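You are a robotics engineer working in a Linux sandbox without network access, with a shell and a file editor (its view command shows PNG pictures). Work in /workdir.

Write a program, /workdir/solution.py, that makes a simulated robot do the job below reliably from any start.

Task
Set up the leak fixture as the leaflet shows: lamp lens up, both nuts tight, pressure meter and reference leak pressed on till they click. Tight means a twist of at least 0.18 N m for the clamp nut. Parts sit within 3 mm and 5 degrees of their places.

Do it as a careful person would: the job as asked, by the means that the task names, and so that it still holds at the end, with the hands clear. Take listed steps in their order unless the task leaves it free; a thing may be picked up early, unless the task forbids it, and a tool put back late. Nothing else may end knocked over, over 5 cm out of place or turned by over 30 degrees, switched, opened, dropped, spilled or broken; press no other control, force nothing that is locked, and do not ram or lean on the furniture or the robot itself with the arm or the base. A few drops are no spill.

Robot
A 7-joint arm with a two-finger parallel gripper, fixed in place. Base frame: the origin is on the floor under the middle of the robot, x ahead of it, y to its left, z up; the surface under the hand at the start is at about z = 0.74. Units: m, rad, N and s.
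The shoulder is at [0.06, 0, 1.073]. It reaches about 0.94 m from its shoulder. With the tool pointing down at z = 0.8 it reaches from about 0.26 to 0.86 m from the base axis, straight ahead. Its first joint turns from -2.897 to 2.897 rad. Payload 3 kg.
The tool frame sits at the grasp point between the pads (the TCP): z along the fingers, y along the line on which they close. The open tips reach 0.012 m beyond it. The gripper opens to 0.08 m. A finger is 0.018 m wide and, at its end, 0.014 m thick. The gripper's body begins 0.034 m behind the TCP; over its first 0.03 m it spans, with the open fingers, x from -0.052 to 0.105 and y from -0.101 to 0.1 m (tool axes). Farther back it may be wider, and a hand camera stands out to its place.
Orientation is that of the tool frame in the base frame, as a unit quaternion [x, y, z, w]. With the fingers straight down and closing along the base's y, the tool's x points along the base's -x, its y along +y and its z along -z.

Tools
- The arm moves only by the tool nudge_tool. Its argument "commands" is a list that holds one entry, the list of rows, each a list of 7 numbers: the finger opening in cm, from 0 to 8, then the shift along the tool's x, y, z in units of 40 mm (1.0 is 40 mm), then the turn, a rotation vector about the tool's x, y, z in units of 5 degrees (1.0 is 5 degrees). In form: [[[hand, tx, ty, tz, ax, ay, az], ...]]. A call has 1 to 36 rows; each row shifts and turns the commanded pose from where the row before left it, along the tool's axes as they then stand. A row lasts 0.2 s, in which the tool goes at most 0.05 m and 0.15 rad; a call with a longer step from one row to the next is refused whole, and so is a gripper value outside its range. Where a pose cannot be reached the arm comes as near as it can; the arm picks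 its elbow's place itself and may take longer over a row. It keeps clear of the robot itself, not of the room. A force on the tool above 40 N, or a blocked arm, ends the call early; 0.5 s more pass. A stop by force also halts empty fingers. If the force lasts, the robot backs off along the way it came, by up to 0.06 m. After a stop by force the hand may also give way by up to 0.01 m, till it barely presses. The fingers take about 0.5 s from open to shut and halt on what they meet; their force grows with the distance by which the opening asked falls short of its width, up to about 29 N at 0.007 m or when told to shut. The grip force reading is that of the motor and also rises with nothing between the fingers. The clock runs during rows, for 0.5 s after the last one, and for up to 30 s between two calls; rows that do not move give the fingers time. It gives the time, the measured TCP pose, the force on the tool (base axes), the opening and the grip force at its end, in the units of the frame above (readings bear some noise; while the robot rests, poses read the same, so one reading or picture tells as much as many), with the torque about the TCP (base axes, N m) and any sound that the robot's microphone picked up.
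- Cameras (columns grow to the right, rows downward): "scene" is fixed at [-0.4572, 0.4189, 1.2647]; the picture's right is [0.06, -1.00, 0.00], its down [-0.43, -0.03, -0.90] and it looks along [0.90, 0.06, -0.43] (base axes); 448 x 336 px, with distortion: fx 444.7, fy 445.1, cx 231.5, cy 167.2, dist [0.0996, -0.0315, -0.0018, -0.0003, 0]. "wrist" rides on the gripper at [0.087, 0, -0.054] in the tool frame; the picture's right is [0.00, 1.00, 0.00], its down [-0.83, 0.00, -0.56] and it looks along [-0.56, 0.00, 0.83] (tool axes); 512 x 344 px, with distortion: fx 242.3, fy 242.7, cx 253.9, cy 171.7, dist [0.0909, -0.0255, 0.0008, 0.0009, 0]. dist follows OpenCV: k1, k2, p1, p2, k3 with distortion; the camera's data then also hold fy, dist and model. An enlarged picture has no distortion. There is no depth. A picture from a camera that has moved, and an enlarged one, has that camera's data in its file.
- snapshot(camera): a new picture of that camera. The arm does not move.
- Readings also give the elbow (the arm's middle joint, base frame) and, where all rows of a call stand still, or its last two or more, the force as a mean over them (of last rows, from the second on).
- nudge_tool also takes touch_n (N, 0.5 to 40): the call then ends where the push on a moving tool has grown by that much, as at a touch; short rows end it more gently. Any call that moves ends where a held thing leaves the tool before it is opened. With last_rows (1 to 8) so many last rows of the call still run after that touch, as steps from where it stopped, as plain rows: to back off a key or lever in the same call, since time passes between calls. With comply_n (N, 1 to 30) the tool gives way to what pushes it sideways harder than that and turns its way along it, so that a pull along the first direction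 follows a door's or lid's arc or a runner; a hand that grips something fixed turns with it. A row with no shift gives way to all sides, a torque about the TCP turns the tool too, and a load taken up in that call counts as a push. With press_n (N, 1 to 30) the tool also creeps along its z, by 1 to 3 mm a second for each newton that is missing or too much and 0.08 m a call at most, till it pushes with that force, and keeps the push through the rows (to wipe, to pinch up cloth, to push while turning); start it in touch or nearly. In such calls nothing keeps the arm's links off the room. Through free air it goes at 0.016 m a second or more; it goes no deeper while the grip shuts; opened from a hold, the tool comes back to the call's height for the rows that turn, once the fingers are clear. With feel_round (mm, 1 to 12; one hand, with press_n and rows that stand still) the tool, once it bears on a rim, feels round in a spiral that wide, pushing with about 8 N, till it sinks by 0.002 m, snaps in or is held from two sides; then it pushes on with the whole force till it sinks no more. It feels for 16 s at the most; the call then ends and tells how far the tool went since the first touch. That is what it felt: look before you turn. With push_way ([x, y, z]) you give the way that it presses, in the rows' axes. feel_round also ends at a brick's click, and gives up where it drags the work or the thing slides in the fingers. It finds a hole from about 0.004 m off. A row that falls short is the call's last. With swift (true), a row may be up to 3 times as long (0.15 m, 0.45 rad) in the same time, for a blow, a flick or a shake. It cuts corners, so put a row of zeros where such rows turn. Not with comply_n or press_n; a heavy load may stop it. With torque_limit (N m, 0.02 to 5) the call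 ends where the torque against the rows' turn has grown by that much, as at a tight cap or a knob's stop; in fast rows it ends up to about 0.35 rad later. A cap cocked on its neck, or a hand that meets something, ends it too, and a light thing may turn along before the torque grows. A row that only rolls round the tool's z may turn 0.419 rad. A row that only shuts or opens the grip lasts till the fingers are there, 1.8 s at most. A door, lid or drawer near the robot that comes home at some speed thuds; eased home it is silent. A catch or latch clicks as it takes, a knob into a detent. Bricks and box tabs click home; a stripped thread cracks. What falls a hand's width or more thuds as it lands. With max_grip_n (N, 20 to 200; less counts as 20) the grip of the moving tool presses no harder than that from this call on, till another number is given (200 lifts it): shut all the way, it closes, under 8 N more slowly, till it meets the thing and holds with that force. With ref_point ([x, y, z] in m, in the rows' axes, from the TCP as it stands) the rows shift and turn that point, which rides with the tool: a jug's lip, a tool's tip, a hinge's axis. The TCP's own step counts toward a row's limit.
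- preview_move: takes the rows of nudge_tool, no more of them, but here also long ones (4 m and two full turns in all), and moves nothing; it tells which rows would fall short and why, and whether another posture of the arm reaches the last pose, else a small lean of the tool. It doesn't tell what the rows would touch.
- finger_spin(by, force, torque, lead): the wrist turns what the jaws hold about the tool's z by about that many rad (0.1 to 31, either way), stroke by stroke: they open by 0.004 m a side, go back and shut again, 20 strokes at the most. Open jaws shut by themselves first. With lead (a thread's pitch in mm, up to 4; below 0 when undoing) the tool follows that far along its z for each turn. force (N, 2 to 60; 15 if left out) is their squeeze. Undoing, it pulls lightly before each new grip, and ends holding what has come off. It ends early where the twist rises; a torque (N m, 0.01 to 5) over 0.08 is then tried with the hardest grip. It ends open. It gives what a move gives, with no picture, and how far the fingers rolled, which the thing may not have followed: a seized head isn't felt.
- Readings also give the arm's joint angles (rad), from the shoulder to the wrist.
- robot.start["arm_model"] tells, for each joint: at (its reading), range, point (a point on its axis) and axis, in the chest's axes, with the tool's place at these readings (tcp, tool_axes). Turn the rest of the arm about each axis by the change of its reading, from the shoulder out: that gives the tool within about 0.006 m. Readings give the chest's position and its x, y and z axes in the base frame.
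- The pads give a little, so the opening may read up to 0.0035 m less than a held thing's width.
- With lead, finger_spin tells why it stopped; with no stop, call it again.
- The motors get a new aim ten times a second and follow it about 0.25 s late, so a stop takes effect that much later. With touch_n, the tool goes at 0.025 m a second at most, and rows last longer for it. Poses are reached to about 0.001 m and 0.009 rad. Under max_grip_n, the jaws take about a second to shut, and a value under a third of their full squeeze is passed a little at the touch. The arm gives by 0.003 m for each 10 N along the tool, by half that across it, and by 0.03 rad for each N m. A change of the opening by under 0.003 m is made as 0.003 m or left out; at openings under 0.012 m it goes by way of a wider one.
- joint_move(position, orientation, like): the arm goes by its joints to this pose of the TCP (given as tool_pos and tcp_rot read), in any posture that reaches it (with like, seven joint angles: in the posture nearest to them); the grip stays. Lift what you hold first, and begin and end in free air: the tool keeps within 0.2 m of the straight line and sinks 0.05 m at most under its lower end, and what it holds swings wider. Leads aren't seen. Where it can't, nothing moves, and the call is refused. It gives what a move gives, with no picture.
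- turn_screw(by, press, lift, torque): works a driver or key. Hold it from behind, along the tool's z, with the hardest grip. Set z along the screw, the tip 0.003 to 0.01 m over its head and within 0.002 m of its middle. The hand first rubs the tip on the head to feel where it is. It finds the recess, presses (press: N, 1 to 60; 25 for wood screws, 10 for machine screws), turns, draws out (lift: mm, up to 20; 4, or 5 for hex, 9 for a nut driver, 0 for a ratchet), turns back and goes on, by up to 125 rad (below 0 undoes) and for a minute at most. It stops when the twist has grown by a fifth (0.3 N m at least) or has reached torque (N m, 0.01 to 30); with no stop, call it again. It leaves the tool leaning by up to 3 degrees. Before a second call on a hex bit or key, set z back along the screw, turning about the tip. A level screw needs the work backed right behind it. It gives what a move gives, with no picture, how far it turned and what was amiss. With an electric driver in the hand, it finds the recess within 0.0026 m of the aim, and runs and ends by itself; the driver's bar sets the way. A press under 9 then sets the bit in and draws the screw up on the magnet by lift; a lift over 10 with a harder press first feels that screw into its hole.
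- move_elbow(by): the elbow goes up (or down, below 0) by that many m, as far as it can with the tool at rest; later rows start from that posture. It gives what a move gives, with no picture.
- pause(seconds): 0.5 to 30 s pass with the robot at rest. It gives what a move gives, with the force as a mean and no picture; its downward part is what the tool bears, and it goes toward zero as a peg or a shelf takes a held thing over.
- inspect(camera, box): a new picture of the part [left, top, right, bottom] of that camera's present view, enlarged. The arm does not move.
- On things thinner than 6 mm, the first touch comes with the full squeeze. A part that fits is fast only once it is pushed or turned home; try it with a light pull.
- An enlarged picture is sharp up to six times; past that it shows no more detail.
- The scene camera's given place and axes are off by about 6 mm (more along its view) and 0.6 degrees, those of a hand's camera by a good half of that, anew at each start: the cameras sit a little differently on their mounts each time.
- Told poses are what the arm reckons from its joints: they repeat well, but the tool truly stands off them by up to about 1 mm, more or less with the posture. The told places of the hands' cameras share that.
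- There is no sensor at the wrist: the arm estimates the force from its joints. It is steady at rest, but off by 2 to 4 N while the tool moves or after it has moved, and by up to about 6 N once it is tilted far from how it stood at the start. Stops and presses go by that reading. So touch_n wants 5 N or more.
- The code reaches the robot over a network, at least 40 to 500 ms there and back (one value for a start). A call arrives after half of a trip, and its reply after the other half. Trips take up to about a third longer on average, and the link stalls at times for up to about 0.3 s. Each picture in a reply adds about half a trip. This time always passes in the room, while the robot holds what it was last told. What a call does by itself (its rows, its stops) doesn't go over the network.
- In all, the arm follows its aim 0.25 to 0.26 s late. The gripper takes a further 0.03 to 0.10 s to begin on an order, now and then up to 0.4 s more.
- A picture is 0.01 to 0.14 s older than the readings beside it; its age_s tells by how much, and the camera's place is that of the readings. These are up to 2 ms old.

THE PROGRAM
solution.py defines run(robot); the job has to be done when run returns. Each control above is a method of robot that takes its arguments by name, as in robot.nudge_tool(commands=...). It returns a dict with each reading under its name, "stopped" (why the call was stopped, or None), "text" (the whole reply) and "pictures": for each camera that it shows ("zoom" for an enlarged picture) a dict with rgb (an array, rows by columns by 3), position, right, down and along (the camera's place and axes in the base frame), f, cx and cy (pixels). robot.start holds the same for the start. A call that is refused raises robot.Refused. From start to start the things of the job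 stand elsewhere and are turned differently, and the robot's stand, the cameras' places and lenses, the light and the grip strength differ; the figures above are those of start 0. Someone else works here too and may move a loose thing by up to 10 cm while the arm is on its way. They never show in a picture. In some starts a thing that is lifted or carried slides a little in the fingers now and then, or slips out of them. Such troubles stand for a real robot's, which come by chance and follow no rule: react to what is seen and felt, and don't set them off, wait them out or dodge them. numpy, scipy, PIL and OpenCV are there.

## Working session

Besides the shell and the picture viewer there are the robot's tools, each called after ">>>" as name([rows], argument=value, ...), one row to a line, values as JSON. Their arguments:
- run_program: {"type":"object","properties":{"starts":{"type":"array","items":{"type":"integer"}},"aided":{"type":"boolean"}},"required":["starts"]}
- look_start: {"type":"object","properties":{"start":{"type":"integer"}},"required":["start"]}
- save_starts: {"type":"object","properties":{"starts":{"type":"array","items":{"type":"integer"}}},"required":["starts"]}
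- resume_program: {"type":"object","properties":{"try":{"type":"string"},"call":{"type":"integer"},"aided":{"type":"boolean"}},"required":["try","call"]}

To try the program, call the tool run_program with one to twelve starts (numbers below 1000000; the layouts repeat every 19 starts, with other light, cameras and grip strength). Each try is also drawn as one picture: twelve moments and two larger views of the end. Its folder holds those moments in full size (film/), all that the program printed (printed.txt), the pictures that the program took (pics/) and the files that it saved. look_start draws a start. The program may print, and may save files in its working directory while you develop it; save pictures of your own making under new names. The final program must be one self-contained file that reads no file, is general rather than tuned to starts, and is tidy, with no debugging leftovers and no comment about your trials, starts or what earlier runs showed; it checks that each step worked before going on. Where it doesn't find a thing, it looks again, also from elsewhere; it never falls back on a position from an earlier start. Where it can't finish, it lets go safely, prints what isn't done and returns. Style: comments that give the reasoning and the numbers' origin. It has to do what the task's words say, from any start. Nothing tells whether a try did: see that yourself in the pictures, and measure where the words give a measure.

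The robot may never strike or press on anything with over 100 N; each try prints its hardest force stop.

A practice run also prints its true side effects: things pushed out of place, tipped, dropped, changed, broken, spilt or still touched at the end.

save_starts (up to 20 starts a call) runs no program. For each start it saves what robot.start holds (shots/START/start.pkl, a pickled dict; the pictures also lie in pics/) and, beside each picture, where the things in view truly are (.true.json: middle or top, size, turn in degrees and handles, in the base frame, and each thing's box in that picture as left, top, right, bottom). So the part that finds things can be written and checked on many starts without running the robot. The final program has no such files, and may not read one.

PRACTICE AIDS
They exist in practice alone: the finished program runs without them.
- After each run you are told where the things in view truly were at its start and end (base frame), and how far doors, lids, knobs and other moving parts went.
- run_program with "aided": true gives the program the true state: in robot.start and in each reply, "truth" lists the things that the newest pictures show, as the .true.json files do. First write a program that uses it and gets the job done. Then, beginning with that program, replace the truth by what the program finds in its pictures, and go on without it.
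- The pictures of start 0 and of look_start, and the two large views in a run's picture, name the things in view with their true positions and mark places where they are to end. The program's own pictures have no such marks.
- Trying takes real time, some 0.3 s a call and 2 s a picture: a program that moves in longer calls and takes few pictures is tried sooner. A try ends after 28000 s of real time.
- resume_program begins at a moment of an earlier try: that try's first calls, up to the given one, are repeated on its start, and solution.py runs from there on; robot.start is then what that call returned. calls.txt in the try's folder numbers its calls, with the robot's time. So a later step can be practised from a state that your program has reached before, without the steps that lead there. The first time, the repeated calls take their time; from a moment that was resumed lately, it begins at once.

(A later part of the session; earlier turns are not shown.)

```bash
cd /workdir && cat src/e_arm.py src/f_bench.py
```

```text
# ---------------------------------------------------------------------------
# The arm.
# ---------------------------------------------------------------------------

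FINGERS_DOWN = np.diag([-1.0, 1.0, -1.0, 1.0])
PITCH = 1.25  # of the M8 studs
GIVE = 0.3  # mm per newton along the tool, half of it across (from the robot's description)


def hand(facing, pitch=0.0):
    """Fingers down, the camera looking toward a bearing; pitch swings the fingers that way and the camera down."""
    return turn(z=facing) @ turn(y=-pitch) @ FINGERS_DOWN


def raised(pose, height):
    return shift(z=height) @ pose


def joined(row):
    """The pose of a position, a lean and a bearing."""
    return shift(*row[:3]) @ turn(*row[3:6]) @ hand(row[6])


def lengths(steps):
    """Of steps in position, lean and bearing. A row may go 50 mm and 8.6 degrees; a degree counts as 4 mm."""
    swing = np.linalg.norm(steps[..., 3:6], axis=-1) + np.abs(steps[..., 6])
    return np.maximum(np.linalg.norm(steps[..., :3], axis=-1), 4 * swing)


class Trouble(Exception):
    """A step went wrong in a way that calls for looking again and starting it over."""


class Failure(Exception):
    """The job can't be finished."""


class Arm:
    def __init__(self, robot):
        self.robot = robot
        self.clicked = False
        self.read(robot.start)
        self.aim = self.pose  # rows add up on the commanded pose, not on the measured one
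        self.jaws = 80.0
        model = robot.start['arm_model']
        self.zero_pose, self.zero_joints = self.pose, np.array(model['at'])
        self.limits = np.array(model['range'])
        self.axes = unit(np.array(model['axis']))
        self.pivots = 1000 * (np.array(model['point']) + robot.start['chest position'])
        self.shoulder = self.pivots[0]
        self.lens = robot.start['pictures']['wrist']
        self.scene = robot.start['pictures']['scene']  #D
        self.camera = inv(self.pose) @ camera_pose(self.lens)  # as told, in the tool frame
        self.camera_samples = []
        self.mount = np.eye(4)  # from the told camera to the true one
        self.mount_doubt = 5.0

    def read(self, reply):
        self.pose = shift(*(1000 * np.array(reply['tool_pos'])))
        self.pose[:3, :3] = Rotation.from_quat(reply['tcp_rot']).as_matrix()
        self.joints = np.array(reply['joint angles'])
        self.opening = 1000 * reply['opening']
        self.force = np.array(reply['force'])
        self.clicked |= any(line.startswith('heard') and ('snap' in line or 'click' in line)
                            for line in reply.get('text', '').splitlines())
        self.reply = reply
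        return reply

    # -- kinematics

    def chain(self, joints):
        """The tool's pose, and each joint's pivot and axis, at these joint angles."""
        turns = Rotation.from_rotvec(self.axes * (joints - self.zero_joints)[:, None]).as_matrix()
        pose, pivots, axes = np.eye(4), [], []
        for rotation, pivot, axis in zip(turns, self.pivots, self.axes):
            pivots.append(pose[:3, :3] @ pivot + pose[:3, 3])
            axes.append(pose[:3, :3] @ axis)
            link = np.eye(4)
            link[:3, :3], link[:3, 3] = rotation, pivot - rotation @ pivot
            pose = pose @ link
        return pose @ self.zero_pose, np.array(pivots), np.array(axes)

    def outward(self, point):
        return bearing(point - self.shoulder)

    def radius(self, point):
        return np.linalg.norm((point - self.shoulder)[:2])

    def split(self, pose):
        """A tool pose as position, lean and bearing, the bearing counted the way that the last joint can turn."""
        across = np.cross(-UP, pose[:3, 2])
        lean = unit(across) * np.degrees(np.arctan2(np.linalg.norm(across), -pose[2, 2]))
        middle = self.outward(pose[:3, 3]) - np.degrees(self.limits[6].mean())
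        facing = middle + wrap(bearing(-(turn(*-lean) @ pose)[:3, 0]) - middle)
        return np.r_[pose[:3, 3], lean, facing]

    def posture(self, pose, margin=0.12):
        """Joint angles for a pose with the elbow up, or None if one is within `margin` rad of a limit."""
        out = self.outward(pose[:3, 3])
        joints = np.array([np.radians(out), 0.5, 0.0, 1.7, 0.0, 0.9, np.radians(out - self.split(pose)[6])])
        for _ in range(40):
            tool, pivots, axes = self.chain(joints)
            twist = Rotation.from_matrix(pose[:3, :3] @ tool[:3, :3].T).as_rotvec()
            error = np.r_[pose[:3, 3] - tool[:3, 3], 300 * twist]  # a radian weighs as 300 mm
            if np.linalg.norm(error) < 0.5:
                inside = (joints > self.limits[:, 0] + margin) & (joints < self.limits[:, 1] - margin)
                return joints if inside.all() else None
            slopes = np.hstack([np.cross(axes, tool[:3, 3] - pivots), 300 * axes]).T
            slopes[:, 2] *= 0.3  # spare the third joint, which swings the elbow sideways
            change = slopes.T @ np.linalg.solve(slopes @ slopes.T + 25 * np.eye(6), error)
            change[2] *= 0.3
            joints = joints + change / max(1.0, np.abs(change).max() / 0.4)
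            joints[3] = max(joints[3], 0.55)  # the elbow is straight at 0.47 rad and loses control near there
        return None

    # -- moving

    def between(self, start, goal, spacing):
        """Poses along the straight way between two, as `split` gives them; a degree counts as 4 mm."""
        a, b = self.split(start), self.split(goal)
        return np.linspace(a, b, int(lengths(b - a) / spacing) + 2)

    def nudge(self, poses, **options):
        """One call, a row for each pose. True if the tool got to the last one."""
        rows, last = [], self.aim
        for pose in poses:
            rows.append([self.jaws / 10, *(six_of(inv(last) @ pose) / [40, 40, 40, 5, 5, 5]).tolist()])
            last = pose
        reply = self.read(self.robot.nudge_tool(commands=[rows], **options))
        # The commanded pose is not told, and stops and presses shift it. Where the tool is farther
        # from its aim than friction and load explain, take the aim to be where the tool is.
        error = six_of(inv(last) @ self.pose)
        off, askew = np.linalg.norm(error[:3]) - GIVE * np.linalg.norm(self.force), np.linalg.norm(error[3:])
        self.aim = self.pose if reply['stopped'] or off > 1.2 or askew > 1.2 else last
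        if self.aim is not last: log('stop', error.round(1), self.force)  #D
        if 'left the tool' in (reply['stopped'] or ''):
            raise Trouble('it slipped out of the fingers')
        return not reply['stopped'] and off < 8 and askew < 4

    def follow(self, path, pace, **options):
        """Go along a path of `split` poses, at most `pace` mm a row, easing in and out."""
        along = np.r_[0, np.cumsum(lengths(np.diff(path, axis=0)))]
        count = int(1.3 * along[-1] / pace) + 1
        even = np.arange(1, count + 1) / count
        marks = along[-1] * (even - 0.3 * np.sin(2 * np.pi * even) / (2 * np.pi))
        poses = [joined(row) for row in np.transpose([np.interp(marks, along, column) for column in path.T])]
        return all(self.nudge(poses[k:k + 36], **options) for k in range(0, count, 36))

    def move(self, goal, pace=32.0, **options):
        return self.follow(self.between(self.aim, goal, 1e4), pace, **options)

    def line_up(self, goal, tolerance, tries):
        """Friction leaves the tool up to 1 mm off its aim, differently after each move. Aim past the
        goal by the error, till that is within the tolerances along the base's axes."""
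        for _ in range(tries):
            self.look(self.pose[None, :3, 3])
            error = (goal - self.pose)[:3, 3]
            log('line_up', error.round(2))  #D
            if np.linalg.norm(error / tolerance) < 1:
                return
            self.move(shift(*error) @ self.aim)

    def press(self, newtons, distance):
        """Creep down by up to about this far till the tool pushes with a force, giving way sideways to what guides it."""
        for rows in (int(distance / 3) + 6, 8, 8):  # it goes some 3 mm a row
            self.nudge([self.aim] * rows, press_n=newtons, push_way=(-UP @ self.aim[:3, :3]).tolist(), comply_n=5)
            if not self.reply['stopped']:  # the aim has crept on, and stays ahead by what the arm gives
                along = self.pose[:3, 2] * (self.pose[:3, 2] @ self.force)
                self.aim = shift(*-GIVE * (self.force + along) / 2) @ self.pose
            if self.force[2] > 0.7 * newtons:
                return

    def spin(self, torque):
        """Screw on with the fingers, following the thread. Gives how far they rolled, and whether the torque was reached."""
        reply = self.read(self.robot.finger_spin(by=31, force=15, torque=torque, lead=PITCH))
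        self.aim, self.jaws = self.pose, self.opening
        return reply['fingers rolled'], 'rose to the torque' in (reply['stopped'] or '')

    def unload(self):
        """Take the aim back to where the tool stands, so that it doesn't spring forward when the jaws open."""
        self.move(self.pose, 8.0)

    def set_jaws(self, opening, **options):
        self.jaws = float(np.clip(opening, 0, 80))
        self.nudge([self.aim], **options)

    # -- looking

    def look(self, points=None):
        """A picture enlarged round these points, or the whole view. It also tells the tool's pose
        to 0.1 mm, which is finer than the readings do."""
        size = np.array(self.lens['rgb'].shape[1::-1], float)
        middle, half = size / 2, size / 2
        if points is not None:
            local = apply(inv(self.pose @ self.camera @ self.mount), points)
            flat = local[:, :2] / np.maximum(local[:, 2:], 20.0)
            flat *= 1 + self.lens['dist'][0] * np.minimum(np.sum(flat ** 2, 1, keepdims=True), 1.0)
            pixels = np.clip(flat * self.lens['f'] + [self.lens['cx'], self.lens['cy']], 0, size)
            half = size / 2 * np.clip(np.max(np.ptp(pixels, axis=0) / size), 0.2, 1.0)
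            middle = np.clip((pixels.min(0) + pixels.max(0)) / 2, half, size - half)
        box = np.clip(np.round([middle - half, middle + half]), 0, size).astype(int).ravel().tolist()
        data = self.robot.inspect(camera='wrist', box=box)['pictures']['zoom']
        if len(self.camera_samples) < 8:  # the readings' noise averages out of the camera's told place
            self.camera_samples.append(six_of(inv(self.pose) @ camera_pose(data)))
            self.camera = step(np.mean(self.camera_samples, 0))
        self.pose = camera_pose(data) @ inv(self.camera)
        picture = Picture(data, self.pose, self.opening)
        picture.correct(self.mount, self.mount_doubt)
        return picture

    def calibrate(self):
        """Find how the camera sits on the hand from where it shows the fingers. True if they were clear to see."""
        pictures = []
        for _ in range(2):
            pictures.append(self.look(apply(self.pose, box_corners([[-9, -60, -24], [9, 60, 14]]))))
            pictures[-1].clear[:] = 1
        outline = finger_outline(self.opening)
        # The mount is said to be off by 3 to 4 mm and a third of a degree.
        x, score = solve(lambda eye: outline, pictures, lambda x: [inv(self.camera @ step(x))] * 2,
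                         [4, 4, 4, 0.5, 0.5, 0.5], [9, 7, 5, 3, 2, 1, 0.6, 0.4, 0.4])
        if score > 0.75:
            self.mount, self.mount_doubt = step(x), 1.2
        return score > 0.75


# ---------------------------------------------------------------------------
# The bench: what stands where, and how to get about among it.
# ---------------------------------------------------------------------------

TABLE = 740.0   # from the robot's description; the fixture's outline refines it
FLOOR = 50.0    # travel at least this high: it clears any loose part, wherever it has been moved
MARGIN = 12.0   # and this far from everything known
SURE = 0.55     # the share of an outline that has to lie on edges


@dataclass(eq=False)
class Thing:
    kind: Kind
    pose: np.ndarray
    rest: np.ndarray  # how it rests on the mat; None in the hand and on the fixture
    fitted: bool = False

    def solids(self):
        return placed(self.kind.solids, self.pose)

    def middle(self):
        return self.solids()[0].pose[:3, 3]


class Bench:
    def __init__(self, arm):
        self.arm = arm
        self.table = TABLE
        self.fixture = self.leaflet = self.rest = None
        self.things = []
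        self.views = []       # whole views from above, to tell where the mat is bare
        self.last_seen = None  # where a part was when it went missing

    # -- keeping clear

    def solids(self, but=None):
        fixed = ((FIXTURE, self.fixture), (LEAFLET, self.leaflet), (REST, self.rest))
        return ([solid for solids, pose in fixed if pose is not None for solid in placed(solids, pose)]
                + [solid for thing in self.things if thing is not but for solid in thing.solids()])

    def hand_solids(self, tool):
        wrist = shift(*apply(tool, [0, 0, -207]))
        back = unit(np.cross(tool[:3, 2], np.cross(self.arm.shoulder - wrist[:3, 3], tool[:3, 2])))
        wrist[:3, :3] = np.stack([back, np.cross(tool[:3, 2], back), tool[:3, 2]], 1)
        return placed(HAND, tool) + placed(WRIST, wrist)

    def over_table(self, solids):
        return min(solid.points()[:, 2].min() for solid in solids) - self.table

    def room(self, tool, narrow, wide, thing, play=0.0):
        """The clearance of a hand that takes or lets go of a thing. The fingers, whose size is known
        closely, count 5 mm more, may come close to the mat, and may stop short by `play`."""
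        others = self.solids(but=thing)
        fingers = placed([Solid(*box) for box in finger_boxes(narrow, wide)], raised(tool, play))
        body = self.hand_solids(tool)
        return min(clearance(body, others, 15.0), self.over_table(body), clearance(fingers, others, 10.0) + 5,
                   15.0 if self.over_table(fingers) > 0.5 else 0.0)

    def travel(self, goal, load=(), but=None, pace=32.0):
        """Go up, across as low as is safe, and down. `load` is the held solids in the tool frame."""
        arm = self.arm
        path = arm.between(arm.aim, goal, 15.0)
        others = self.solids(but)
        fingers = [Solid(*box) for box in finger_boxes(min(arm.opening, arm.jaws or 80), max(arm.opening, arm.jaws))]
        lifts = []
        for row in path:
            moving = self.hand_solids(joined(row)) + placed([*fingers, *load], joined(row))
            lift = max(0.0, FLOOR - self.over_table(moving))
            while lift < 300 and clearance(placed(moving, shift(z=lift)), others, MARGIN) < MARGIN:
                lift += 10.0
            lifts.append(lift)
        # Hold each height for a step on either side, and ramp between heights at 45 degrees.
        steps = np.abs(np.subtract.outer(range(len(path)), range(len(path))))
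        across = path.copy()
        across[:, 2] = np.max(path[:, 2] + lifts - 15.0 * (steps - 1).clip(0), axis=1)
        across[:, 2] = np.maximum(across[:, 2], path[:, 2])
        log('travel', np.round(across[::4, 2] - self.table).astype(int)) if across[:, 2].min() < 1000 else 0  #D
        if not arm.follow(np.vstack([path[:1], across, path[-1:]]), pace):
            raise Trouble('the arm was stopped on its way')

    # -- finding things

    def station(self, outward, radius, height=430.0):
        """A pose from which the camera looks down on the mat, the fingers out of the way on the far side."""
        attitude = hand(outward, -12)
        eye = self.arm.shoulder * [1, 1, 0] + radius * heading(outward) + (self.table + height) * UP
        return shift(*(eye - (attitude @ self.arm.camera)[:3, 3])) @ attitude

    def find_fixture(self):
        """Go over the middle of the mat as the scene camera shows it, and look round from there."""
        arm = self.arm
        rows, columns = arm.robot.start['pictures']['scene']['rgb'].shape[:2]
        scene = Picture(arm.robot.inspect(camera='scene', box=[0, 0, columns, rows])['pictures']['zoom'])
        mat, ways = colours(scene)['mat'], np.arange(-120, 121, 5)
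        foot = arm.shoulder * [1, 1, 0] + self.table * UP
        weights = [share(scene, mat, foot + np.outer(range(450, 850, 20), heading(way))) + 1e-6 for way in ways]
        middle = np.average(ways, weights=weights)
        calibrated = False
        for aside, radius in ((0, 420), (0, 530), (25, 530), (-25, 530), (50, 500), (-50, 500)):
            arm.jaws = 80.0 if calibrated else 50.0
            self.travel(self.station(middle + aside, radius))
            calibrated = calibrated or arm.calibrate()
            pose = spot_fixture(arm.look(), self.table) if calibrated else None
            if pose is not None:
                self.fixture = pose
                if self.gauge_fixture([5, 5, 5, 0, 0, 1.5]):
                    self.table = self.fixture[2, 3]
                    return
                self.fixture = None
        raise Failure('the base plate was not found')

    def gauge_fixture(self, slack, hiding=()):
        """Measure the fixture again from here. The arm's reckoning is off by up to half a degree,
        differently in each posture, so only a measure from close by is good for fitting a part."""
        picture = self.arm.look(surround(placed(FIXTURE[:1], self.fixture), 10))
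        picture = picture.without([solid.grown(1.5) for thing in self.things for solid in thing.solids()])
        pose, score = fit(fixture_outline, [picture], self.fixture, slack, 3.0, self.fixture)
        dbg('fixture', six_of(inv(self.fixture) @ pose).round(2), round(score, 2))  #D
        if score < SURE:
            return False
        for thing in self.things:
            if thing.fitted:
                thing.pose = pose @ inv(self.fixture) @ thing.pose
        self.fixture = pose
        return True

    def seat(self, place):
        """The ring, the lamp and the bell centre on the nest, which has 0.6 mm of play on its dowels."""
        pose = self.fixture @ place.seat
        for thing in self.things:
            if thing.kind is NEST and thing.fitted and place.kind in (RING, LAMP, BELL):
                pose[:2, 3] = thing.pose[:2, 3]
        return pose

    def count(self, kind):
        return sum(thing.kind is kind for thing in self.things)

    def missing(self):
        return [kind for kind in KINDS if self.count(kind) < (2 if kind is NUT else 1)]

    def forget(self, thing):
        self.things.remove(thing)
        self.last_seen = thing.middle()

    def survey(self, wanted):
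        """Look over the mat, from more and more places, till these kinds of part have been found."""
        arm = self.arm
        out = arm.outward(self.fixture[:3, 3])
        stations = [(out + aside, radius, height) for aside, radius, height in (
            (0, 530, 430), (28, 530, 430), (-28, 530, 430), (0, 400, 430),
            (-45, 460, 430), (-14, 620, 340), (14, 620, 340), (45, 460, 430))]
        if self.last_seen is not None:  # the camera looks 22 degrees outward
            stations.insert(0, (arm.outward(self.last_seen), np.clip(arm.radius(self.last_seen) - 130, 380, 620), 340))
        arm.jaws = 80.0
        for station in stations:
            self.travel(self.station(*station))
            self.views.append(arm.look())
            if self.leaflet is None or len(self.views) <= 3:
                pose, score = spot_leaflet(self.views, self.fixture)
                self.leaflet = pose if score > 0.4 else self.leaflet
            self.note(self.views[-1])
            if not set(wanted) & set(self.missing()) and self.leaflet is not None and len(self.views) >= 3:
                return

    def loose(self, kind):
        """The parts of a kind that are still to be fitted."""
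        if kind in self.missing():
            self.survey([kind])
        things = [thing for thing in self.things if thing.kind is kind and not thing.fitted]
        if not things:
            raise Failure(f'the {kind.name} was not found')
        return things

    def note(self, wide):
        """Enlarge each patch of a whole view that no known thing explains, and see which part it is."""
        tried = []
        for kind in KINDS:
            view = wide.without([solid.grown(4) for solid in self.solids() if kind is not RING or not self.is_rest(solid)])
            masks = colours(view)
            for point in candidates(kind, view, masks, self.table):
                around = point + [(kind.span / 2 + 22) * heading(way) for way in range(0, 360, 20)]
                if (share(view, masks['mat'], around) > 0.25 and self.arm.radius(point) < 950
                        and not any(np.linalg.norm(point - other) < 15 for other in tried)):
                    self.identify(kind, point)
                    tried += [point] if 'grey' in kind.colours else []

    def is_rest(self, solid):
        return self.rest is not None and gap(solid.pose, self.rest) < 1e-6 and solid.rounding == 0

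    def identify(self, kind, point):
        size = max(solid.half.max() for solid in kind.solids) + 28
        picture = self.arm.look(point + box_corners([[-size, -size, 0], [size, size, 35]]))
        hiding = placed(FIXTURE, self.fixture) + [s for thing in self.things if thing.rest is None for s in thing.solids()]
        picture = picture.without([solid.grown(1) for solid in hiding if solid.distance(point[None]) < size])
        rivals = (LAMP, BELL, METER) if 'grey' in kind.colours else (kind,)
        found = [(*locate(rival, rest, picture, point, 18.0), rival, rest) for rival in rivals for rest in rival.rests]
        pose, score, kind, rest = max(found, key=lambda entry: entry[1])
        log('identify', [(k.name, round(float(s), 2)) for _, s, k, _ in found], six_of(pose @ inv(rest)).round(1))  #D
        if score < SURE:
            return
        same = sorted((thing for thing in self.things if thing.kind is kind and thing.rest is not None),
                      key=lambda thing: gap(thing.pose, pose))
        if same and (kind not in self.missing() or gap(same[0].pose, pose) < 15):
            same[0].pose, same[0].rest = pose, rest
        elif kind in self.missing():
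            self.things.append(Thing(kind, pose, rest))
        if kind is RING:
            self.gauge_rest(picture, pose)

    def gauge_rest(self, picture, ring):
        """A ring that lies high is on its rest, which shows as a block that hides the mat."""
        foot = shift(*ring[:2, 3], ring[2, 3] - REST_HEIGHT)
        if ring[2, 3] > self.table + REST_HEIGHT / 2 and (self.rest is None or not 6 < gap(self.rest, ring) < 20):
            points, covered = surround(REST, -1), ~colours(picture)['mat']
            poses = [foot @ turn(z=yaw) for yaw in range(0, 180, 2)]
            shares = np.array([share(picture, covered, apply(pose, points)) for pose in poses])
            self.rest = poses[gaussian_filter1d(shares, 2.0, mode='wrap').argmax()]
            log('rest', six_of(self.rest).round(1), shares.max().round(2))  #D

    def gauge(self, thing):
        """Measure a loose part from close by. If it isn't there any more, forget it and return False."""
        kind, before = thing.kind, thing.pose
        picture = self.arm.look(surround(thing.solids(), 16))
        if thing.rest is None:
            thing.pose, score = self.refit(thing, picture, [thing.pose])
        else:
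            points, eye = surround(thing.solids(), 0)[::7], picture.camera[:3, 3]
            picture = picture.without([s.grown(1) for s in self.solids(but=thing)
                                       if hidden(points, eye, [s]).any() and not (kind is RING and self.is_rest(s))])
            foot = thing.pose @ inv(thing.rest)
            yaws = bearing(foot[:3, 0]) + (np.arange(-10, 11, 2.0) if kind.period else np.zeros(1))
            found = [(*locate(kind, rest, picture, np.r_[foot[:2, 3], self.table], 14.0, yaws), rest) for rest in kind.rests]
            thing.pose, score, thing.rest = max(found, key=lambda entry: entry[1])
        dbg('gauge', kind.name, six_of(inv(before) @ thing.pose).round(1), round(score, 2))  #D
        if score < SURE:
            self.forget(thing)
        elif kind is RING and thing.rest is not None:
            self.gauge_rest(picture, thing.pose)
        return score >= SURE

    def refit(self, thing, picture, guesses):
        """The pose of a part on the fixture, from the best of some guesses, and its score."""
        kind = thing.kind
        outline = unhidden(kind.outline, guesses[0], self.solids(but=thing))
        if kind is NUT:
            guesses = [search(outline, [picture], [guess @ turn(z=yaw) for yaw in range(-10, 10, 2)],
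                              grid(5, 0.5, UP, 0 * UP), 0.4) for guess in guesses]
        return max((fit(outline, [picture], guess, [2, 2, 3, 2, 2, 2 if kind.period else 0]) for guess in guesses),
                   key=lambda entry: entry[1])

    def is_bare(self, points):
        """Whether a view from above has shown nothing but mat at these points."""
        return any(share(view, colours(view)['mat'], points) > 0.97 for view in self.views
                   if view.shows(view.project(points)).all())
```

```bash
cd /workdir && cat src/g_plan.py; cat src/y_debug.py src/z_dev.py; cat show.py off.py
```

```text
# ---------------------------------------------------------------------------
# Choosing how to hold a part. The hand points straight down where it can, and
# leans to reach far, to stand up what lies, or to keep clear of something.
# ---------------------------------------------------------------------------

PAD = 8.0      # the pads bear from 5 to 11 mm beyond the TCP, and the tips touch at 13
SPARE = 14.0   # the jaws open this much wider than the part
DRAG = 12.0    # the ring is drawn this far over the side of its rest, to make room for the inner finger
PITCHES = (0, 15, 25, -15, -25, -35, -45)  # beyond these the camera or the black box meets the mat


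@dataclass(eq=False)
class Place:
    kind: Kind
    seat: np.ndarray   # in the fixture's frame
    lead: float        # this far above that, the part first meets its guides
    play: float = 0.0  # the fingers may stop short by this much, for it slides home by itself


PLACES = (Place(NEST, shift(z=PLATE_TOP), DOWEL_TOP - PLATE_TOP),
          Place(RING, shift(z=PLATE_TOP + NEST_DECK), NEST_TOP - NEST_DECK, 12.0),
          Place(LAMP, shift(z=PLATE_TOP + NEST_FLOOR), NEST_TOP - NEST_FLOOR, 10.0),
          Place(BELL, shift(z=PLATE_TOP + NEST_DECK + RING_HEIGHT), 19.0),
          Place(BAR, shift(z=BAR_SEAT), STUD_TOP - BAR_SEAT),
          Place(NUT, shift(x=-POST_X, z=STUD_TOP - 9), 9.0),  # where the thread begins
          Place(NUT, shift(x=POST_X, z=STUD_TOP - 9), 9.0),
          Place(METER, shift(-PORT_X, PORT_Y, PORT_TOP), NIPPLE_TOP - PORT_TOP),
          Place(LEAK, shift(PORT_X, PORT_Y, PORT_TOP), NIPPLE_TOP - PORT_TOP))


@dataclass(eq=False)
class Grip:
    tool: np.ndarray
    hold: np.ndarray  # the part's pose in the tool frame, once the jaws have shut on it
    opening: float
    family: tuple     # the grips of a family differ only by a turn that leaves the part looking the same
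    cost: float
    skew: float = 0.0


def cheapest(options, judge):
    """Of pairs of cost and option, the one that costs least once `judge` has added to that."""
    winner, least = None, np.inf
    for cost, option in sorted(options, key=lambda pair: pair[0]):
        if cost >= least:
            break
        cost += judge(option)
        if cost < least:
            winner, least = option, cost
    return winner, least


def dip(pitch, roll=0.0, opening=0.0):
    """How far the lowest corner of the fingers lies under the middle between the pads."""
    pitch, roll = np.radians(np.abs([pitch, roll]))
    return (5 * np.cos(pitch) + 9 * np.sin(pitch)) * np.cos(roll) + (opening / 2 + 14.5) * np.sin(roll)


def ring_grips(ring):
    """One finger inside the wall and one outside, deep with the wall drawn over free air, or just by the tips."""
    for facing, side, pitch, roll in itertools.product(range(0, 360, 15), (1, -1), PITCHES[:5], (0, 12)):
        attitude = hand(facing, pitch) @ turn(x=side * roll)
        wall = shift(*27.0 * side * hand(facing)[:3, 1])
        for height, drag, cost in ((RING.waist, DRAG, 0), (dip(pitch, roll, 4) + 0.6, 0, 30)):
            tool = ring.pose @ wall @ shift(z=height) @ attitude @ shift(z=-PAD)
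            yield Grip(shift(*drag * unit((tool - ring.pose)[:3, 3] * [1, 1, 0])) @ tool, inv(tool) @ ring.pose, 13.0,
                       (side, pitch, roll, drag), cost + abs(pitch) / 3 + roll / 2)


def grips_of(thing, table, awry):
    """The ways to take a part. With `awry`, also those in which the jaws turn it as they shut."""
    kind, quarters = thing.kind, round(tilt_of(thing.pose) / 90)
    frame = thing.pose @ shift(z=kind.waist) @ turn(y=-90 * quarters)
    floor = max(table, surround(thing.solids(), 0)[:, 2].min() + NEST_DECK * (kind is NEST and quarters == 0))
    is_oblong = kind is BAR or quarters == 1
    for facing, pitch, skew, roll in itertools.product(
            (0, 180) if is_oblong else range(0, 360, 10), PITCHES,
            range(-45, 46, 15) if awry and kind is LEAK else range(-30, 31, 15) if awry and is_oblong else (0,), (0,)):
        opening = kind.width / np.cos(np.radians(skew)) + 18 * np.tan(np.radians(abs(skew))) + SPARE
        middle = raised(frame, max(0.0, floor + 1.7 + dip(pitch, roll, opening) - frame[2, 3]))
        tool = middle @ turn(z=skew) @ hand(facing, pitch) @ turn(x=roll) @ shift(z=-PAD)
        hold = inv(middle @ hand(facing, pitch) @ shift(z=-PAD)) @ thing.pose
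        if opening <= 80:
            yield Grip(tool, hold, opening, (pitch, facing % 180 if kind is NEST else facing * is_oblong),
                       abs(pitch) / 3 + abs(skew) / 2 + 2 * abs(roll), skew)


class Planner:
    def __init__(self, bench):
        self.bench, self.arm = bench, bench.arm

    def twist(self, tool):
        """It costs a little to turn the hand away from the middle of the last joint's range."""
        return abs(self.arm.split(tool)[6] - self.arm.outward(tool[:3, 3])) / 40

    def trouble(self, tool, thing, opening, play=0.0):
        """What a pose for taking or letting go costs in lack of room and in stretch."""
        joints = self.arm.posture(tool)
        room = -np.inf if joints is None else self.bench.room(tool, thing.kind.width, opening, thing, play)
        return 15 - room + 30 * max(0.0, 1.0 - joints[3]) if room > 5.5 else np.inf

    def delivery(self, thing, hold, place):
        """The turn about the upright with which a part so held best goes on its seat, or None, and its cost."""
        seat = raised(self.bench.seat(place), place.lead * (thing.kind is RING))
        others = self.bench.solids(but=thing)

        def judge(yaw):
            tool = seat @ turn(z=yaw) @ inv(hold)
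            cost = self.trouble(tool, thing, thing.kind.width + 10, place.play)
            if cost == np.inf:
                return cost
            points = apply(raised(seat, place.lead), surround(thing.kind.solids, 0)[::5])
            return cost + 30 * hidden(points, (raised(tool, place.lead) @ self.arm.camera)[:3, 3], others).mean()

        yaws = (0, 180) if thing.kind.period == 180 else range(0, 360, 8)
        return cheapest([(self.twist(seat @ turn(z=yaw) @ inv(hold)), yaw) for yaw in yaws], judge)

    def grip(self, thing, place=None):
        """The best way to take a part so that it can go straight to this place, or to take it at all."""
        deliveries = {}

        def judge(grip):
            if deliveries.get(grip.family) == np.inf:
                return np.inf
            cost = self.trouble(grip.tool, thing, grip.opening)
            if cost == np.inf or clearance(HAND, placed(thing.kind.solids, grip.hold), 5.0) < 5:
                return np.inf
            if grip.skew and clearance(placed(thing.kind.solids, grip.tool @ grip.hold),
                                       self.bench.solids(but=thing), 5.0) < 5:
                return np.inf
            if place is not None and grip.family not in deliveries:
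                deliveries[grip.family] = self.delivery(thing, grip.hold, place)[1]
            return cost + deliveries.get(grip.family, 0.0)

        grips = ring_grips(thing) if thing.kind is RING else grips_of(thing, self.bench.table, place is None)
        return cheapest([(grip.cost + self.twist(grip.tool), grip) for grip in grips], judge)

    def draw(self, thing, place):
        """A pose with the shut fingertips on a part's top, and the shift that brings the part within reach."""
        out, others = self.arm.outward(thing.middle()), self.bench.solids(but=thing)
        top = np.r_[thing.middle()[:2], surround(thing.solids(), 0)[:, 2].max()] - 3 * heading(out)
        tools = [shift(*top + dip(pitch) * UP) @ hand(out + 180 * (pitch < 0) + aside, pitch) @ shift(z=-PAD)
                 for pitch in (25, -35, -45) for aside in (0, 15, -15)]
        tool = cheapest([(0, tool) for tool in tools], lambda tool: self.trouble(tool, thing, 0.0))[0]

        def judge(way):
            room = min(clearance(placed(thing.solids(), shift(*part * way)), others, 30.0) for part in (0.33, 0.67, 1))
            return 30 - room + self.trouble(shift(*way) @ tool, thing, 0.0) if room > 4 else np.inf

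        ways = [-length * heading(out + aside) for length in (40, 60, 80, 100) for aside in range(-45, 46, 15)]
        way = None if tool is None else cheapest([(self.arm.radius(top + way) / 2, way) for way in ways], judge)[0]
        if way is None:
            raise Failure(f'the {thing.kind.name} is out of reach')
        return tool, way

    def spare_spot(self, thing, hold, rest, place):
        """A pose on the bare mat in which the held part can be set down, and then taken as its place needs."""
        arm, bench, held = self.arm, self.bench, thing.pose
        size = max(solid.half.max() for solid in thing.kind.solids)
        disc = grid(size + 20, 10.0)
        out = arm.outward(bench.fixture[:3, 3])
        spots = [arm.shoulder * [1, 1, 0] + bench.table * UP + radius * heading(out + aside)
                 for radius in range(440, 701, 20) for aside in range(-40, 41, 3)]
        others = bench.solids(but=thing)
        spots = [spot for spot in spots if min(solid.distance(spot[None] + 10 * UP) for solid in others) > size + 45]
        # The way there is shorter, and lower, if it doesn't lead over the fixture.
        plate = placed(FIXTURE, bench.fixture)[0]
        spots.sort(key=lambda spot: np.linalg.norm(spot - held[:3, 3])
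                   + 200 * (plate.distance(np.linspace(spot, np.r_[held[:2, 3], spot[2]], 20)) < size))
        tried = []
        for spot in spots:
            if len(tried) > 12 or any(np.linalg.norm(spot - other) < 45 for other in tried) or not bench.is_bare(spot + disc):
                continue
            tried.append(spot)

            def judge(pose):
                cost = self.trouble(pose @ inv(hold), thing, thing.kind.width + 10, 4.0)
                if cost < np.inf and (thing.kind.period >= 180 or tilt_of(rest) > 45):
                    thing.pose = pose
                    cost += max(0.0, self.grip(thing, place)[1] - 25)
                    thing.pose = held
                return cost

            poses = [shift(*spot) @ turn(z=yaw) @ rest for yaw in range(0, 360, 30)]
            pose, cost = cheapest([(self.twist(pose @ inv(hold)), pose) for pose in poses], judge)
            if cost < 15:
                return pose
        raise Trouble(f'there is no room to set the {thing.kind.name} down')


import pickle, time
_ARM=[]
def dbg(*a):
    with open('dbg.txt','a') as f: print('%6.1f'%(_ARM[0].reply['clock'] if _ARM else 0),*a,file=f)
    log(*a)
def log(*a):
    with open('log.txt','a') as f: print('%6.1f'%(_ARM[0].reply['clock'] if _ARM else 0),*a,file=f)
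np.set_printoptions(suppress=True,linewidth=200)
_init=Arm.__init__
def _init2(self,robot):
    _init(self,robot);_ARM[:]=[self]
Arm.__init__=_init2
_fit=fit;FITS=[]
def fit(outline,pictures,pose,*a,**k):
    r=_fit(outline,pictures,pose,*a,**k)
    if outline is not leaflet_outline:
        p=pictures[0]
        FITS.append(dict(p=dict(p.__dict__,rgb=p.rgb.astype(np.uint8)),outline=outline.__name__ if outline.__name__!='seen' else [c.cell_contents.__name__ for c in outline.__closure__ if callable(c.cell_contents)][0],start=pose,pose=r[0],score=r[1],clock=_ARM[0].reply['clock'],args=a))
    return r
def dump(**k):
    pickle.dump(dict(fits=FITS,**k),open('log.pkl','wb'))
def snap(name,box=((-45,-60,-10),(45,60,45))):
    arm=_ARM[0];p=arm.look(apply(arm.pose,box_corners(box)) if box else None)
    FITS.append(dict(p=dict(p.__dict__,rgb=p.rgb.astype(np.uint8)),outline=None,name=name,pose=None,score=0,clock=arm.reply['clock']))
def scene(name,size=90):
    arm=_ARM[0];d=arm.scene;c=apply(inv(camera_pose(d)),arm.pose[:3,3]);u=c[:2]/c[2]*d['f']+[d['cx'],d['cy']]
    u=np.clip(u,[size/2,size*3/8],[448-size/2,336-size*3/8]);h=np.array([size/2,size*3/8])
    p=Picture(arm.robot.inspect(camera='scene',box=np.r_[u-h,u+h].round().astype(int).tolist())['pictures']['zoom'])
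    FITS.append(dict(p=dict(p.__dict__,rgb=p.rgb.astype(np.uint8)),outline=None,name=name,pose=None,score=0,clock=arm.reply['clock']))
def tail(reply=None):
    t=(reply or _ARM[0].reply)['text'].split('chest axes')[-1].split('\n',1)
    return t[1].replace('\n',' | ') if len(t)>1 else ''
class Counter:
    def __init__(s,robot,n=0): s._r=robot;s.n=n;s.start=robot.start;s.Refused=robot.Refused
    def __getattr__(s,name):
        f=getattr(s._r,name)
        def call(**k):
            s.n+=1
            r=f(**k)
            if name!='inspect': log('#%d'%s.n,name,{a:b for a,b in k.items() if a!='commands'},len(k['commands'][0]) if 'commands' in k else '','->',r.get('clock'),r.get('opening'),r.get('grip_force'),r.get('force'),r.get('torque'),tail(r))
            return r
        return call
class _P(pickle.Pickler):
    def persistent_id(s,o):
        if isinstance(o,Counter): return ('robot',0)
        if isinstance(o,Kind): return ('kind',KINDS.index(o))
        if isinstance(o,Place): return ('place',PLACES.index(o))
        if isinstance(o,type) and globals().get(o.__name__) is o and o.__module__==__name__: return ('class',o.__name__)
def checkpoint(name,obj):
    n=_ARM[0].robot.n
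    with open(f'cp_{name}.pkl','wb') as f: _P(f).dump((n,obj))
    log('CHECKPOINT',name,n)
def restore(robot,path):
    r=Counter(robot)
    class U(pickle.Unpickler):
        def persistent_load(s,p): return {'robot':lambda k:r,'kind':lambda k:KINDS[k],'place':lambda k:PLACES[k],'class':lambda k:globals()[k]}[p[0]](p[1])
    r.n,obj=U(open('/workdir/runs/'+path,'rb')).load()
    _ARM[:]=[obj.arm]
    return obj
def steps(hands,first,last=9,spin=True):
    for k in range(first,last):
        checkpoint(str(k),hands)
        place=PLACES[k];t=hands.install(place)
        if place.kind is NUT and spin:
            checkpoint(f'{k}s',hands)
            hands.tighten(t)
            if k==6: hands.tighten([n for n in hands.bench.things if n.kind is NUT and n is not t][0])


def run(robot):
    robot=Counter(robot)
    try:
        arm = Arm(robot);bench = Bench(arm);hands = Hands(bench)
        bench.find_fixture();bench.survey(KINDS)
        steps(hands,0,spin=False)
    except Failure as f: print('FAILURE',f)
    finally: dump()
import sys
exec(open('/workdir/off.py').read())
run=sys.argv[1];L=pickle.load(open(f'/workdir/runs/{run}/log.pkl','rb'));Fs=L['fits']
if len(sys.argv)==2:
    print(' | '.join(f"{i} {f['clock']} {(f['outline'] or f['name']).replace('_outline','')} {f['score']:.2f}" for i,f in enumerate(Fs)))
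else:
    ims=[];idx=[int(a) for a in sys.argv[2].split(',')];k=float(sys.argv[3]) if len(sys.argv)>3 else 1;n=int(sys.argv[4]) if len(sys.argv)>4 else 3
    for i in idx:
        f=Fs[i];p=unpack(f['p']);im=overlay(p,globals().get(f['outline']) if f['outline'] else None,f['pose'],k);cv2.putText(im,f"{i} {f['score']:.2f}",(4,16),0,.5,(255,255,0),1);ims.append(im)
    save('/workdir/tmp/a.png',tile(ims,n))
import pickle,glob,sys
for f in ['a_geom','b_shapes','b_solids','c_fit','d_find','e_arm','f_bench','g_plan']: exec(open(f'/workdir/src/{f}.py').read())
from lib import tile,save
np.set_printoptions(suppress=True,linewidth=200)
def unpack(d):
    p=Picture.__new__(Picture);p.__dict__.update(d);p.rgb=p.rgb.astype(np.float32);return p
def overlay(p,outline,pose,k=1.5,im=None):
    if im is None:
        im=p.rgb.copy();im[p.clear==0]*=.75;im=cv2.resize(im.astype(np.uint8),None,fx=k,fy=k,interpolation=cv2.INTER_CUBIC)
    e=p.edges(outline,inv(p.camera)@pose,.6) if outline else None
    if e:
        _,px,n,off,hit,sc=e
        for u,o,h in zip(px,off,hit): cv2.circle(im,tuple(np.round((u+.5)*k-.5).astype(int).tolist()),1,(0,255,0) if h and abs(o)<max(1,.35*sc) else (255,0,255),-1)
    return im
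def survey_log(st):
    L=pickle.load(open(glob.glob(f'/workdir/runs/01[01]_start{st}/log.pkl')[0],'rb'))
    L['survey']=[unpack(d) for d in L['survey']];L['first']=unpack(L['first']);return L
import json
def truth_of(st):
    T={}
    for f in glob.glob(f'/workdir/shots/{st%19}/pics/*.true.json'):
        for t in json.load(open(f))['things']: T[(t['name'],tuple(t['centre']))]=t
    for t in survey_log(st%19)['truth']: T[(t['name'],tuple(t['centre']))]=t
    return list(T.values())
def tpose(t):
    return shift(1000*t['centre'][0],1000*t['centre'][1],740+(13.4 if t['name']=='seal ring' else 0))@turn(z=t['yaw'])
def dbg(*a): pass
def log(*a): pass
NAMES={'nylon nest':NEST,'seal ring':RING,'deck lamp':LAMP,'test bell':BELL,'clamp bar':BAR,'clamp nut':NUT,'pressure meter':METER,'reference leak':LEAK}
def true_bench(st):
    L=survey_log(st)
    class R: start=L['start']
    b=Bench(Arm(R));b.fixture=L['F'];b.table=L['F'][2,3];b.leaflet=spot_leaflet(L['survey'],L['F'])[0]
    for t in truth_of(st):
        P=shift(1000*t['centre'][0],1000*t['centre'][1],b.table)@turn(z=t['yaw'])
        if t['name']=='seal rest': b.rest=P
        k=NAMES.get(t['name'])
        if k and not any(x.kind is k and gap(x.pose@inv(x.rest),P)<8 for x in b.things): b.things.append(Thing(k,P@k.rests[0],k.rests[0]))
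    return b
```

```bash
cd /workdir && cat src/h_job.py
```

```text
# ---------------------------------------------------------------------------
# Taking parts and putting them in place.
# ---------------------------------------------------------------------------

HOVER = 60.0  # from this far above its grip, the camera sees a part whole, clear of the fingers
TIGHT = 0.3   # N m: well over the 0.18 asked for, and under the 0.45 at which the fingers slip
TRIES = 8


class Hands:
    def __init__(self, bench):
        self.bench, self.arm, self.planner = bench, bench.arm, Planner(bench)
        self.thing = self.hold = None  # what is in the fingers, and its pose in the tool frame
        self.rest = None               # how that lay on the mat

    def install(self, place):
        """Fit the part that belongs in a place, starting over whenever something goes wrong."""
        for _ in range(TRIES):
            try:
                if self.fetch(place):
                    return self.put_in(place)
            except (Trouble, self.arm.robot.Refused) as trouble:
                print(f'{place.kind.name}: {trouble}; trying again')
                dbg('TROUBLE', trouble)  #D
                self.recover(place)
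        raise Failure(f'the {place.kind.name} could not be fitted')

    def recover(self, place):
        """Get the hand empty and into the clear."""
        arm = self.arm
        if self.thing is not None and arm.opening > self.thing.kind.width / 2:
            try:
                return self.lay_aside(place)
            except (Trouble, arm.robot.Refused):
                if self.thing is not None and arm.opening > self.thing.kind.width / 2:
                    raise Failure(f'the {self.thing.kind.name} could not be set down')
        if self.thing is not None:
            self.thing.pose = arm.pose @ self.hold
            self.bench.forget(self.thing)
            self.thing = self.hold = None
        arm.move(raised(arm.pose, 50), 12.0)

    # -- taking

    def fetch(self, place):
        """Take a part for a place. Where it lies badly for that, lay it elsewhere instead and return False."""
        things = self.bench.loose(place.kind)
        for goal in (place, None):
            grip, cost, thing = min(((*self.planner.grip(thing, goal), thing) for thing in things), key=lambda plan: plan[1])
            if grip is not None:
                dbg('plan', thing.kind.name, goal is not None, grip.family, grip.skew, round(cost), 'r', round(self.arm.radius(thing.middle())))  #D
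                self.take(thing, grip)
                if goal is None:
                    self.lay_aside(place)
                return goal is not None
        self.draw_near(things[0], place)
        return False

    def draw_near(self, thing, place):
        """No grip reaches the part: press the shut fingertips on its top and draw it over the mat."""
        arm, bench = self.arm, self.bench
        tool, way = self.planner.draw(thing, place)
        arm.jaws, planned = 0.0, thing.pose
        bench.travel(raised(tool, HOVER))
        bench.note(arm.look())
        if not bench.gauge(thing) or gap(thing.pose, planned) > 10:
            raise Trouble('it is not where it was')
        arm.move(raised(thing.pose @ inv(planned) @ tool, 6), 12.0)
        arm.press(8, 6)
        snap('drag0')  #D
        arm.nudge([shift(*part * way) @ arm.aim for part in np.linspace(0, 1, 21)[1:]], press_n=8,
                  push_way=(-UP @ arm.aim[:3, :3]).tolist())
        snap('drag1')  #D
        dbg('drawn', way.round(), arm.force, tail())  #D
        arm.aim = arm.pose
        arm.move(raised(arm.pose, HOVER), 12.0)
        thing.pose = shift(*way) @ thing.pose
        bench.gauge(thing)

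    def take(self, thing, grip):
        arm, bench, kind = self.arm, self.bench, thing.kind
        planned, arm.jaws = thing.pose, grip.opening
        bench.travel(raised(grip.tool, HOVER))
        bench.note(arm.look())
        if not bench.gauge(thing):
            raise Trouble('it is not where it was')
        change = thing.pose @ inv(planned)
        if kind.period < 180 and tilt_of(planned) < 45:  # round, or as good as: keep the hand's bearing
            change = shift(*(thing.pose - planned)[:3, 3])
        tool = change @ grip.tool
        error = six_of(inv(grip.tool) @ tool)
        if (np.linalg.norm(error[:3]) > 15 or np.linalg.norm(error[3:]) > 12
                or bench.room(tool, kind.width, grip.opening, thing, 6.0 * (kind is RING)) < 4):
            raise Trouble('it has to be taken another way')
        closed = change @ grip.tool @ grip.hold  # where it will be once the jaws have shut
        if kind is RING:
            self.straddle(tool, closed, thing)
        else:
            self.descend(tool, thing)
        self.thing, self.rest, thing.rest = thing, thing.rest, None
        self.hold = inv(arm.pose) @ (closed if grip.skew or kind is RING else thing.pose)
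        arm.clicked = False
        arm.set_jaws(0, max_grip_n=20 if kind is RING else 200)
        dbg('closed', round(arm.opening, 1), arm.reply['grip_force'], arm.force)  #D
        if abs(arm.opening + 1 - kind.width) > 2.5:  # the pads give a little
            thing.rest, self.thing = self.rest, None
            arm.set_jaws(grip.opening)
            raise Trouble('the fingers did not shut on it')
        arm.move(raised(arm.aim, 12), 6.0)
        if not self.gauge_hold():
            raise Trouble('it sits badly in the fingers')

    def descend(self, tool, thing):
        """Come down round a part, and centre on it by a last look."""
        arm = self.arm
        arm.move(raised(tool, 26), 16.0)
        if not arm.move(tool, 4.0, touch_n=8) and arm.pose[2, 3] > tool[2, 3] + 2.5:
            raise Trouble('the fingers met something')
        hold = inv(tool) @ thing.pose
        picture = arm.look(surround(thing.solids(), 8))
        pose, score = fit(thing.kind.outline, [picture], thing.pose, [2, 2, 0.5, 0, 0, 2 if thing.kind.period else 0])
        log('close', six_of(inv(tool) @ pose @ inv(hold)).round(2), six_of(inv(tool) @ arm.pose).round(2), round(score, 2))  #D
        if score > SURE:
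            error = (tool - arm.pose + pose - thing.pose)[:3, 3]
            thing.pose = pose
            if abs(error @ tool[:3, 0]) > 1.5 or abs(error[2]) > 1.2:
                arm.move(shift(*error) @ arm.aim)

    def straddle(self, tool, closed, ring):
        """Get a finger on each side of the ring's wall, draw that aside, and go deeper if there is room."""
        arm = self.arm
        start = shift(*(ring.pose - closed)[:3, 3]) @ tool
        lowest = min(Solid(*box).at(start).points()[:, 2].min() for box in finger_boxes(13, 13))
        above = max(0.0, ring.pose[2, 3] + 2.0 - lowest)
        arm.move(raised(start, above + 8), 12.0)
        arm.line_up(raised(start, above + 8), [1.5, 1.5, 1.0], 2)
        arm.move(raised(arm.aim, -8), 2.0, touch_n=6)
        arm.move(shift(*(tool - start)[:3, 3]) @ arm.aim, 4.0)
        arm.move(raised(arm.aim, -above), 1.5, touch_n=6)

    def gauge_hold(self):
        """Measure how the part sits in the fingers, where it may have slid and swung. False if that isn't clear."""
        arm, kind = self.arm, self.thing.kind
        picture = arm.look(surround(placed(kind.solids, arm.pose @ self.hold), 10))
        self.thing.pose = guess = arm.pose @ self.hold
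        pads = arm.pose @ shift(z=PAD)
        for swings, reach in (((0,), 1.5), (range(-20, 21, 4), 9.0)):
            spins = range(-10, 10, 2) if kind is NUT else (0,)
            poses = [pads @ turn(y=swing) @ inv(pads) @ guess @ turn(z=spin) for swing in swings for spin in spins]
            pose = search(kind.outline, [picture], poses, grid(reach, reach / 6, pads[:3, 0], pads[:3, 2]), reach / 8)
            about = shift(*pose[:3, 3]) @ turn(*six_of(pads)[3:]) if kind is RING else pads
            pose, score = fit(kind.outline, [picture], pose, [2, 2, 2, 2, 3, 2 if kind.period else 0], 3.0, about)
            log('hold', (inv(arm.pose) @ pose)[:3, 3].round(2), six_of(inv(pads) @ pose @ inv(guess) @ pads).round(2), round(score, 2), round(arm.opening, 1))  #D
            if score > 0.65:
                self.thing.pose, self.hold = pose, inv(arm.pose) @ pose
                return True
        dbg('hold unclear', round(score, 2))  #D
        return False

    # -- putting

    def carry(self, pose):
        self.bench.travel(pose @ inv(self.hold), placed(self.thing.kind.solids, self.hold), self.thing, 24.0)
        self.gauge_hold()

    def let_go(self):
        arm, thing = self.arm, self.thing
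        arm.unload()
        thing.pose = arm.pose @ self.hold
        self.thing = self.hold = None
        arm.set_jaws(thing.kind.width + 10)
        arm.move(raised(arm.aim, 45), 12.0)

    def lay_aside(self, place):
        """Set the held part down on the mat."""
        arm, bench, thing = self.arm, self.bench, self.thing
        rest = UPRIGHT if self.rest is None or thing.kind is RING else self.rest
        pose = self.planner.spare_spot(thing, self.hold, rest, place)
        self.carry(raised(pose, FLOOR))
        bench.note(arm.look())
        if clearance(placed(thing.kind.solids, pose), bench.solids(but=thing), 20.0) < 20:
            raise Trouble('something has come in the way')
        arm.move(raised(pose, 9) @ inv(self.hold), 12.0)
        arm.move(raised(pose, -4) @ inv(self.hold), 2.0, touch_n=6)
        self.let_go()
        thing.pose, thing.rest = pose, rest
        bench.gauge(thing)

    def put_in(self, place):
        """Carry the held part over its place, measure both again there, fit it, and see that it sits right."""
        bench, thing = self.bench, self.thing
        for _ in range(3):
            yaw = self.planner.delivery(thing, self.hold, place)[0]
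            if yaw is None:
                raise Trouble('it sits badly in the fingers')
            self.carry(raised(bench.seat(place) @ turn(z=yaw), place.lead + 14))
            bench.gauge_fixture([2, 2, 1.5, 0.3, 0.3, 0.4])
            home = bench.seat(place) @ turn(z=yaw)
            if self.hook(place, home) if thing.kind is RING else self.insert(place, home):
                break
        else:
            raise Trouble('it does not go home')
        self.let_go()
        if not self.check(thing, home):
            raise Trouble('it does not sit right')
        thing.fitted = True
        return thing

    def line_up(self, pose, tolerance, tries):
        tool = pose @ inv(self.hold)
        self.arm.move(tool, 6.0)
        self.arm.line_up(tool, [tolerance, tolerance, 2.0], tries)

    def insert(self, place, home):
        """Press the part home along its guides, whose tapers lead it in from 1.5 to 2.5 mm off. True if it got there."""
        arm, clicks = self.arm, place.kind in (METER, LEAK)
        self.line_up(raised(home, place.lead + 2), 0.7, 4)
        log('free', arm.force)  #D
        arm.press(9 if place.kind is NUT else 12, place.lead + 2)
        self.gauge_hold()
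        entered = self.thing.pose[2, 3] < home[2, 3] + place.play + 3.5
        dbg('in', self.report(home), arm.force)  #D
        for newtons in (24, 30) if clicks and entered else ():  # the couplings click at 15 to 20 N
            if not arm.clicked:
                arm.press(newtons, 0)
                dbg('pressed', arm.force, arm.clicked)  #D
        return entered and (arm.clicked or not clicks)

    def hook(self, place, home):
        """The inner finger can't pass the collar's rim. So dip the ring's far side over the collar, come down till
        that finger touches the rim, draw the far side snug, and let the ring fall the rest of the way."""
        arm, toward = self.arm, turn(z=bearing((inv(self.hold) @ shift(z=PAD))[:3, 3]))
        lowest = min(Solid(*box).at(inv(self.hold)).points()[:, 2].min() for box in finger_boxes(4, 4)) - 1
        tilt = 4.0 - lowest  # a degree lowers the far side by a millimetre: it goes 4 mm under the fingertips
        tilted = home @ toward @ shift(x=-1.5) @ turn(y=-tilt) @ inv(toward)
        self.line_up(raised(tilted, place.lead + tilt / 2 + 2.5), 0.7, 5)
        arm.move(raised(arm.aim, -9), 1.5, touch_n=6)
        arm.move(raised(shift(*2.7 * (home @ toward)[:3, 0]) @ arm.pose, 0.5), 1.0)
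        self.gauge_hold()  #D
        dbg('hook', round(tilt, 1), self.report(home))  #D
        return True

    def check(self, thing, home):
        """Measure a part that has been let go. True if it sits well within what the task allows."""
        picture = self.arm.look(surround(placed(thing.kind.solids, home), 15))
        thing.pose, score = self.bench.refit(thing, picture, [home, thing.pose])
        dbg('PLACED', thing.kind.name, self.report(home, thing), round(score, 2))  #D
        if score < 0.45:
            self.bench.forget(thing)
            return False
        error = six_of(inv(home) @ thing.pose)
        if thing.kind is NUT:  # it goes down till its thread bites
            error[2] /= 2
        return np.linalg.norm(error[:3]) < 2.5 and tilt_of(inv(home) @ thing.pose) < 4

    def report(self, home, thing=None):  #D
        pose = (thing or self.thing).pose  #D
        facing = turn(z=self.arm.split(self.arm.pose)[6])  #D
        return np.r_[(pose - home)[:3, 3] @ facing[:3, :3], six_of(inv(facing) @ pose @ inv(home) @ facing)[3:]].round(1)  #D

    # -- screwing

    def tighten(self, nut):
        """Run a nut down with the fingers and tighten it. Gives how far they rolled, in radians."""
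        arm, bench = self.arm, self.bench
        stud = np.array([np.sign(apply(inv(bench.fixture), nut.middle())[0]) * POST_X, 0, BAR_SEAT + 15.2])

        def grip():
            return shift(*apply(bench.fixture, stud)[:2], nut.pose[2, 3] + 19.5) @ hand(arm.outward(nut.middle()))

        arm.jaws = 42.0
        bench.travel(raised(grip(), 32))
        bench.gauge_fixture([2, 2, 1.5, 0.3, 0.3, 0.4])
        total = 0.0
        for _ in range(6):  # the thread takes six turns, a call about three
            arm.move(grip(), 5.0)
            arm.line_up(grip(), [0.7, 0.7, 1.5], 3)
            rolled, tight = arm.spin(TIGHT)
            total += rolled
            nut.pose = raised(nut.pose, -rolled / (2 * np.pi) * PITCH)
            pose, score = bench.refit(nut, arm.look(surround(nut.solids(), 8)), [nut.pose])
            nut.pose = pose if score > SURE else nut.pose
            height = nut.pose[2, 3] - apply(bench.fixture, stud)[2]
            dbg('spun', rolled, tight, round(height, 1), round(score, 2), tail())  #D
            if tight:
                break
        arm.move(raised(arm.aim, 40), 12.0)
        if not tight or height > 1.5:
            raise Failure('a nut does not go down on the bar')
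        return total
```

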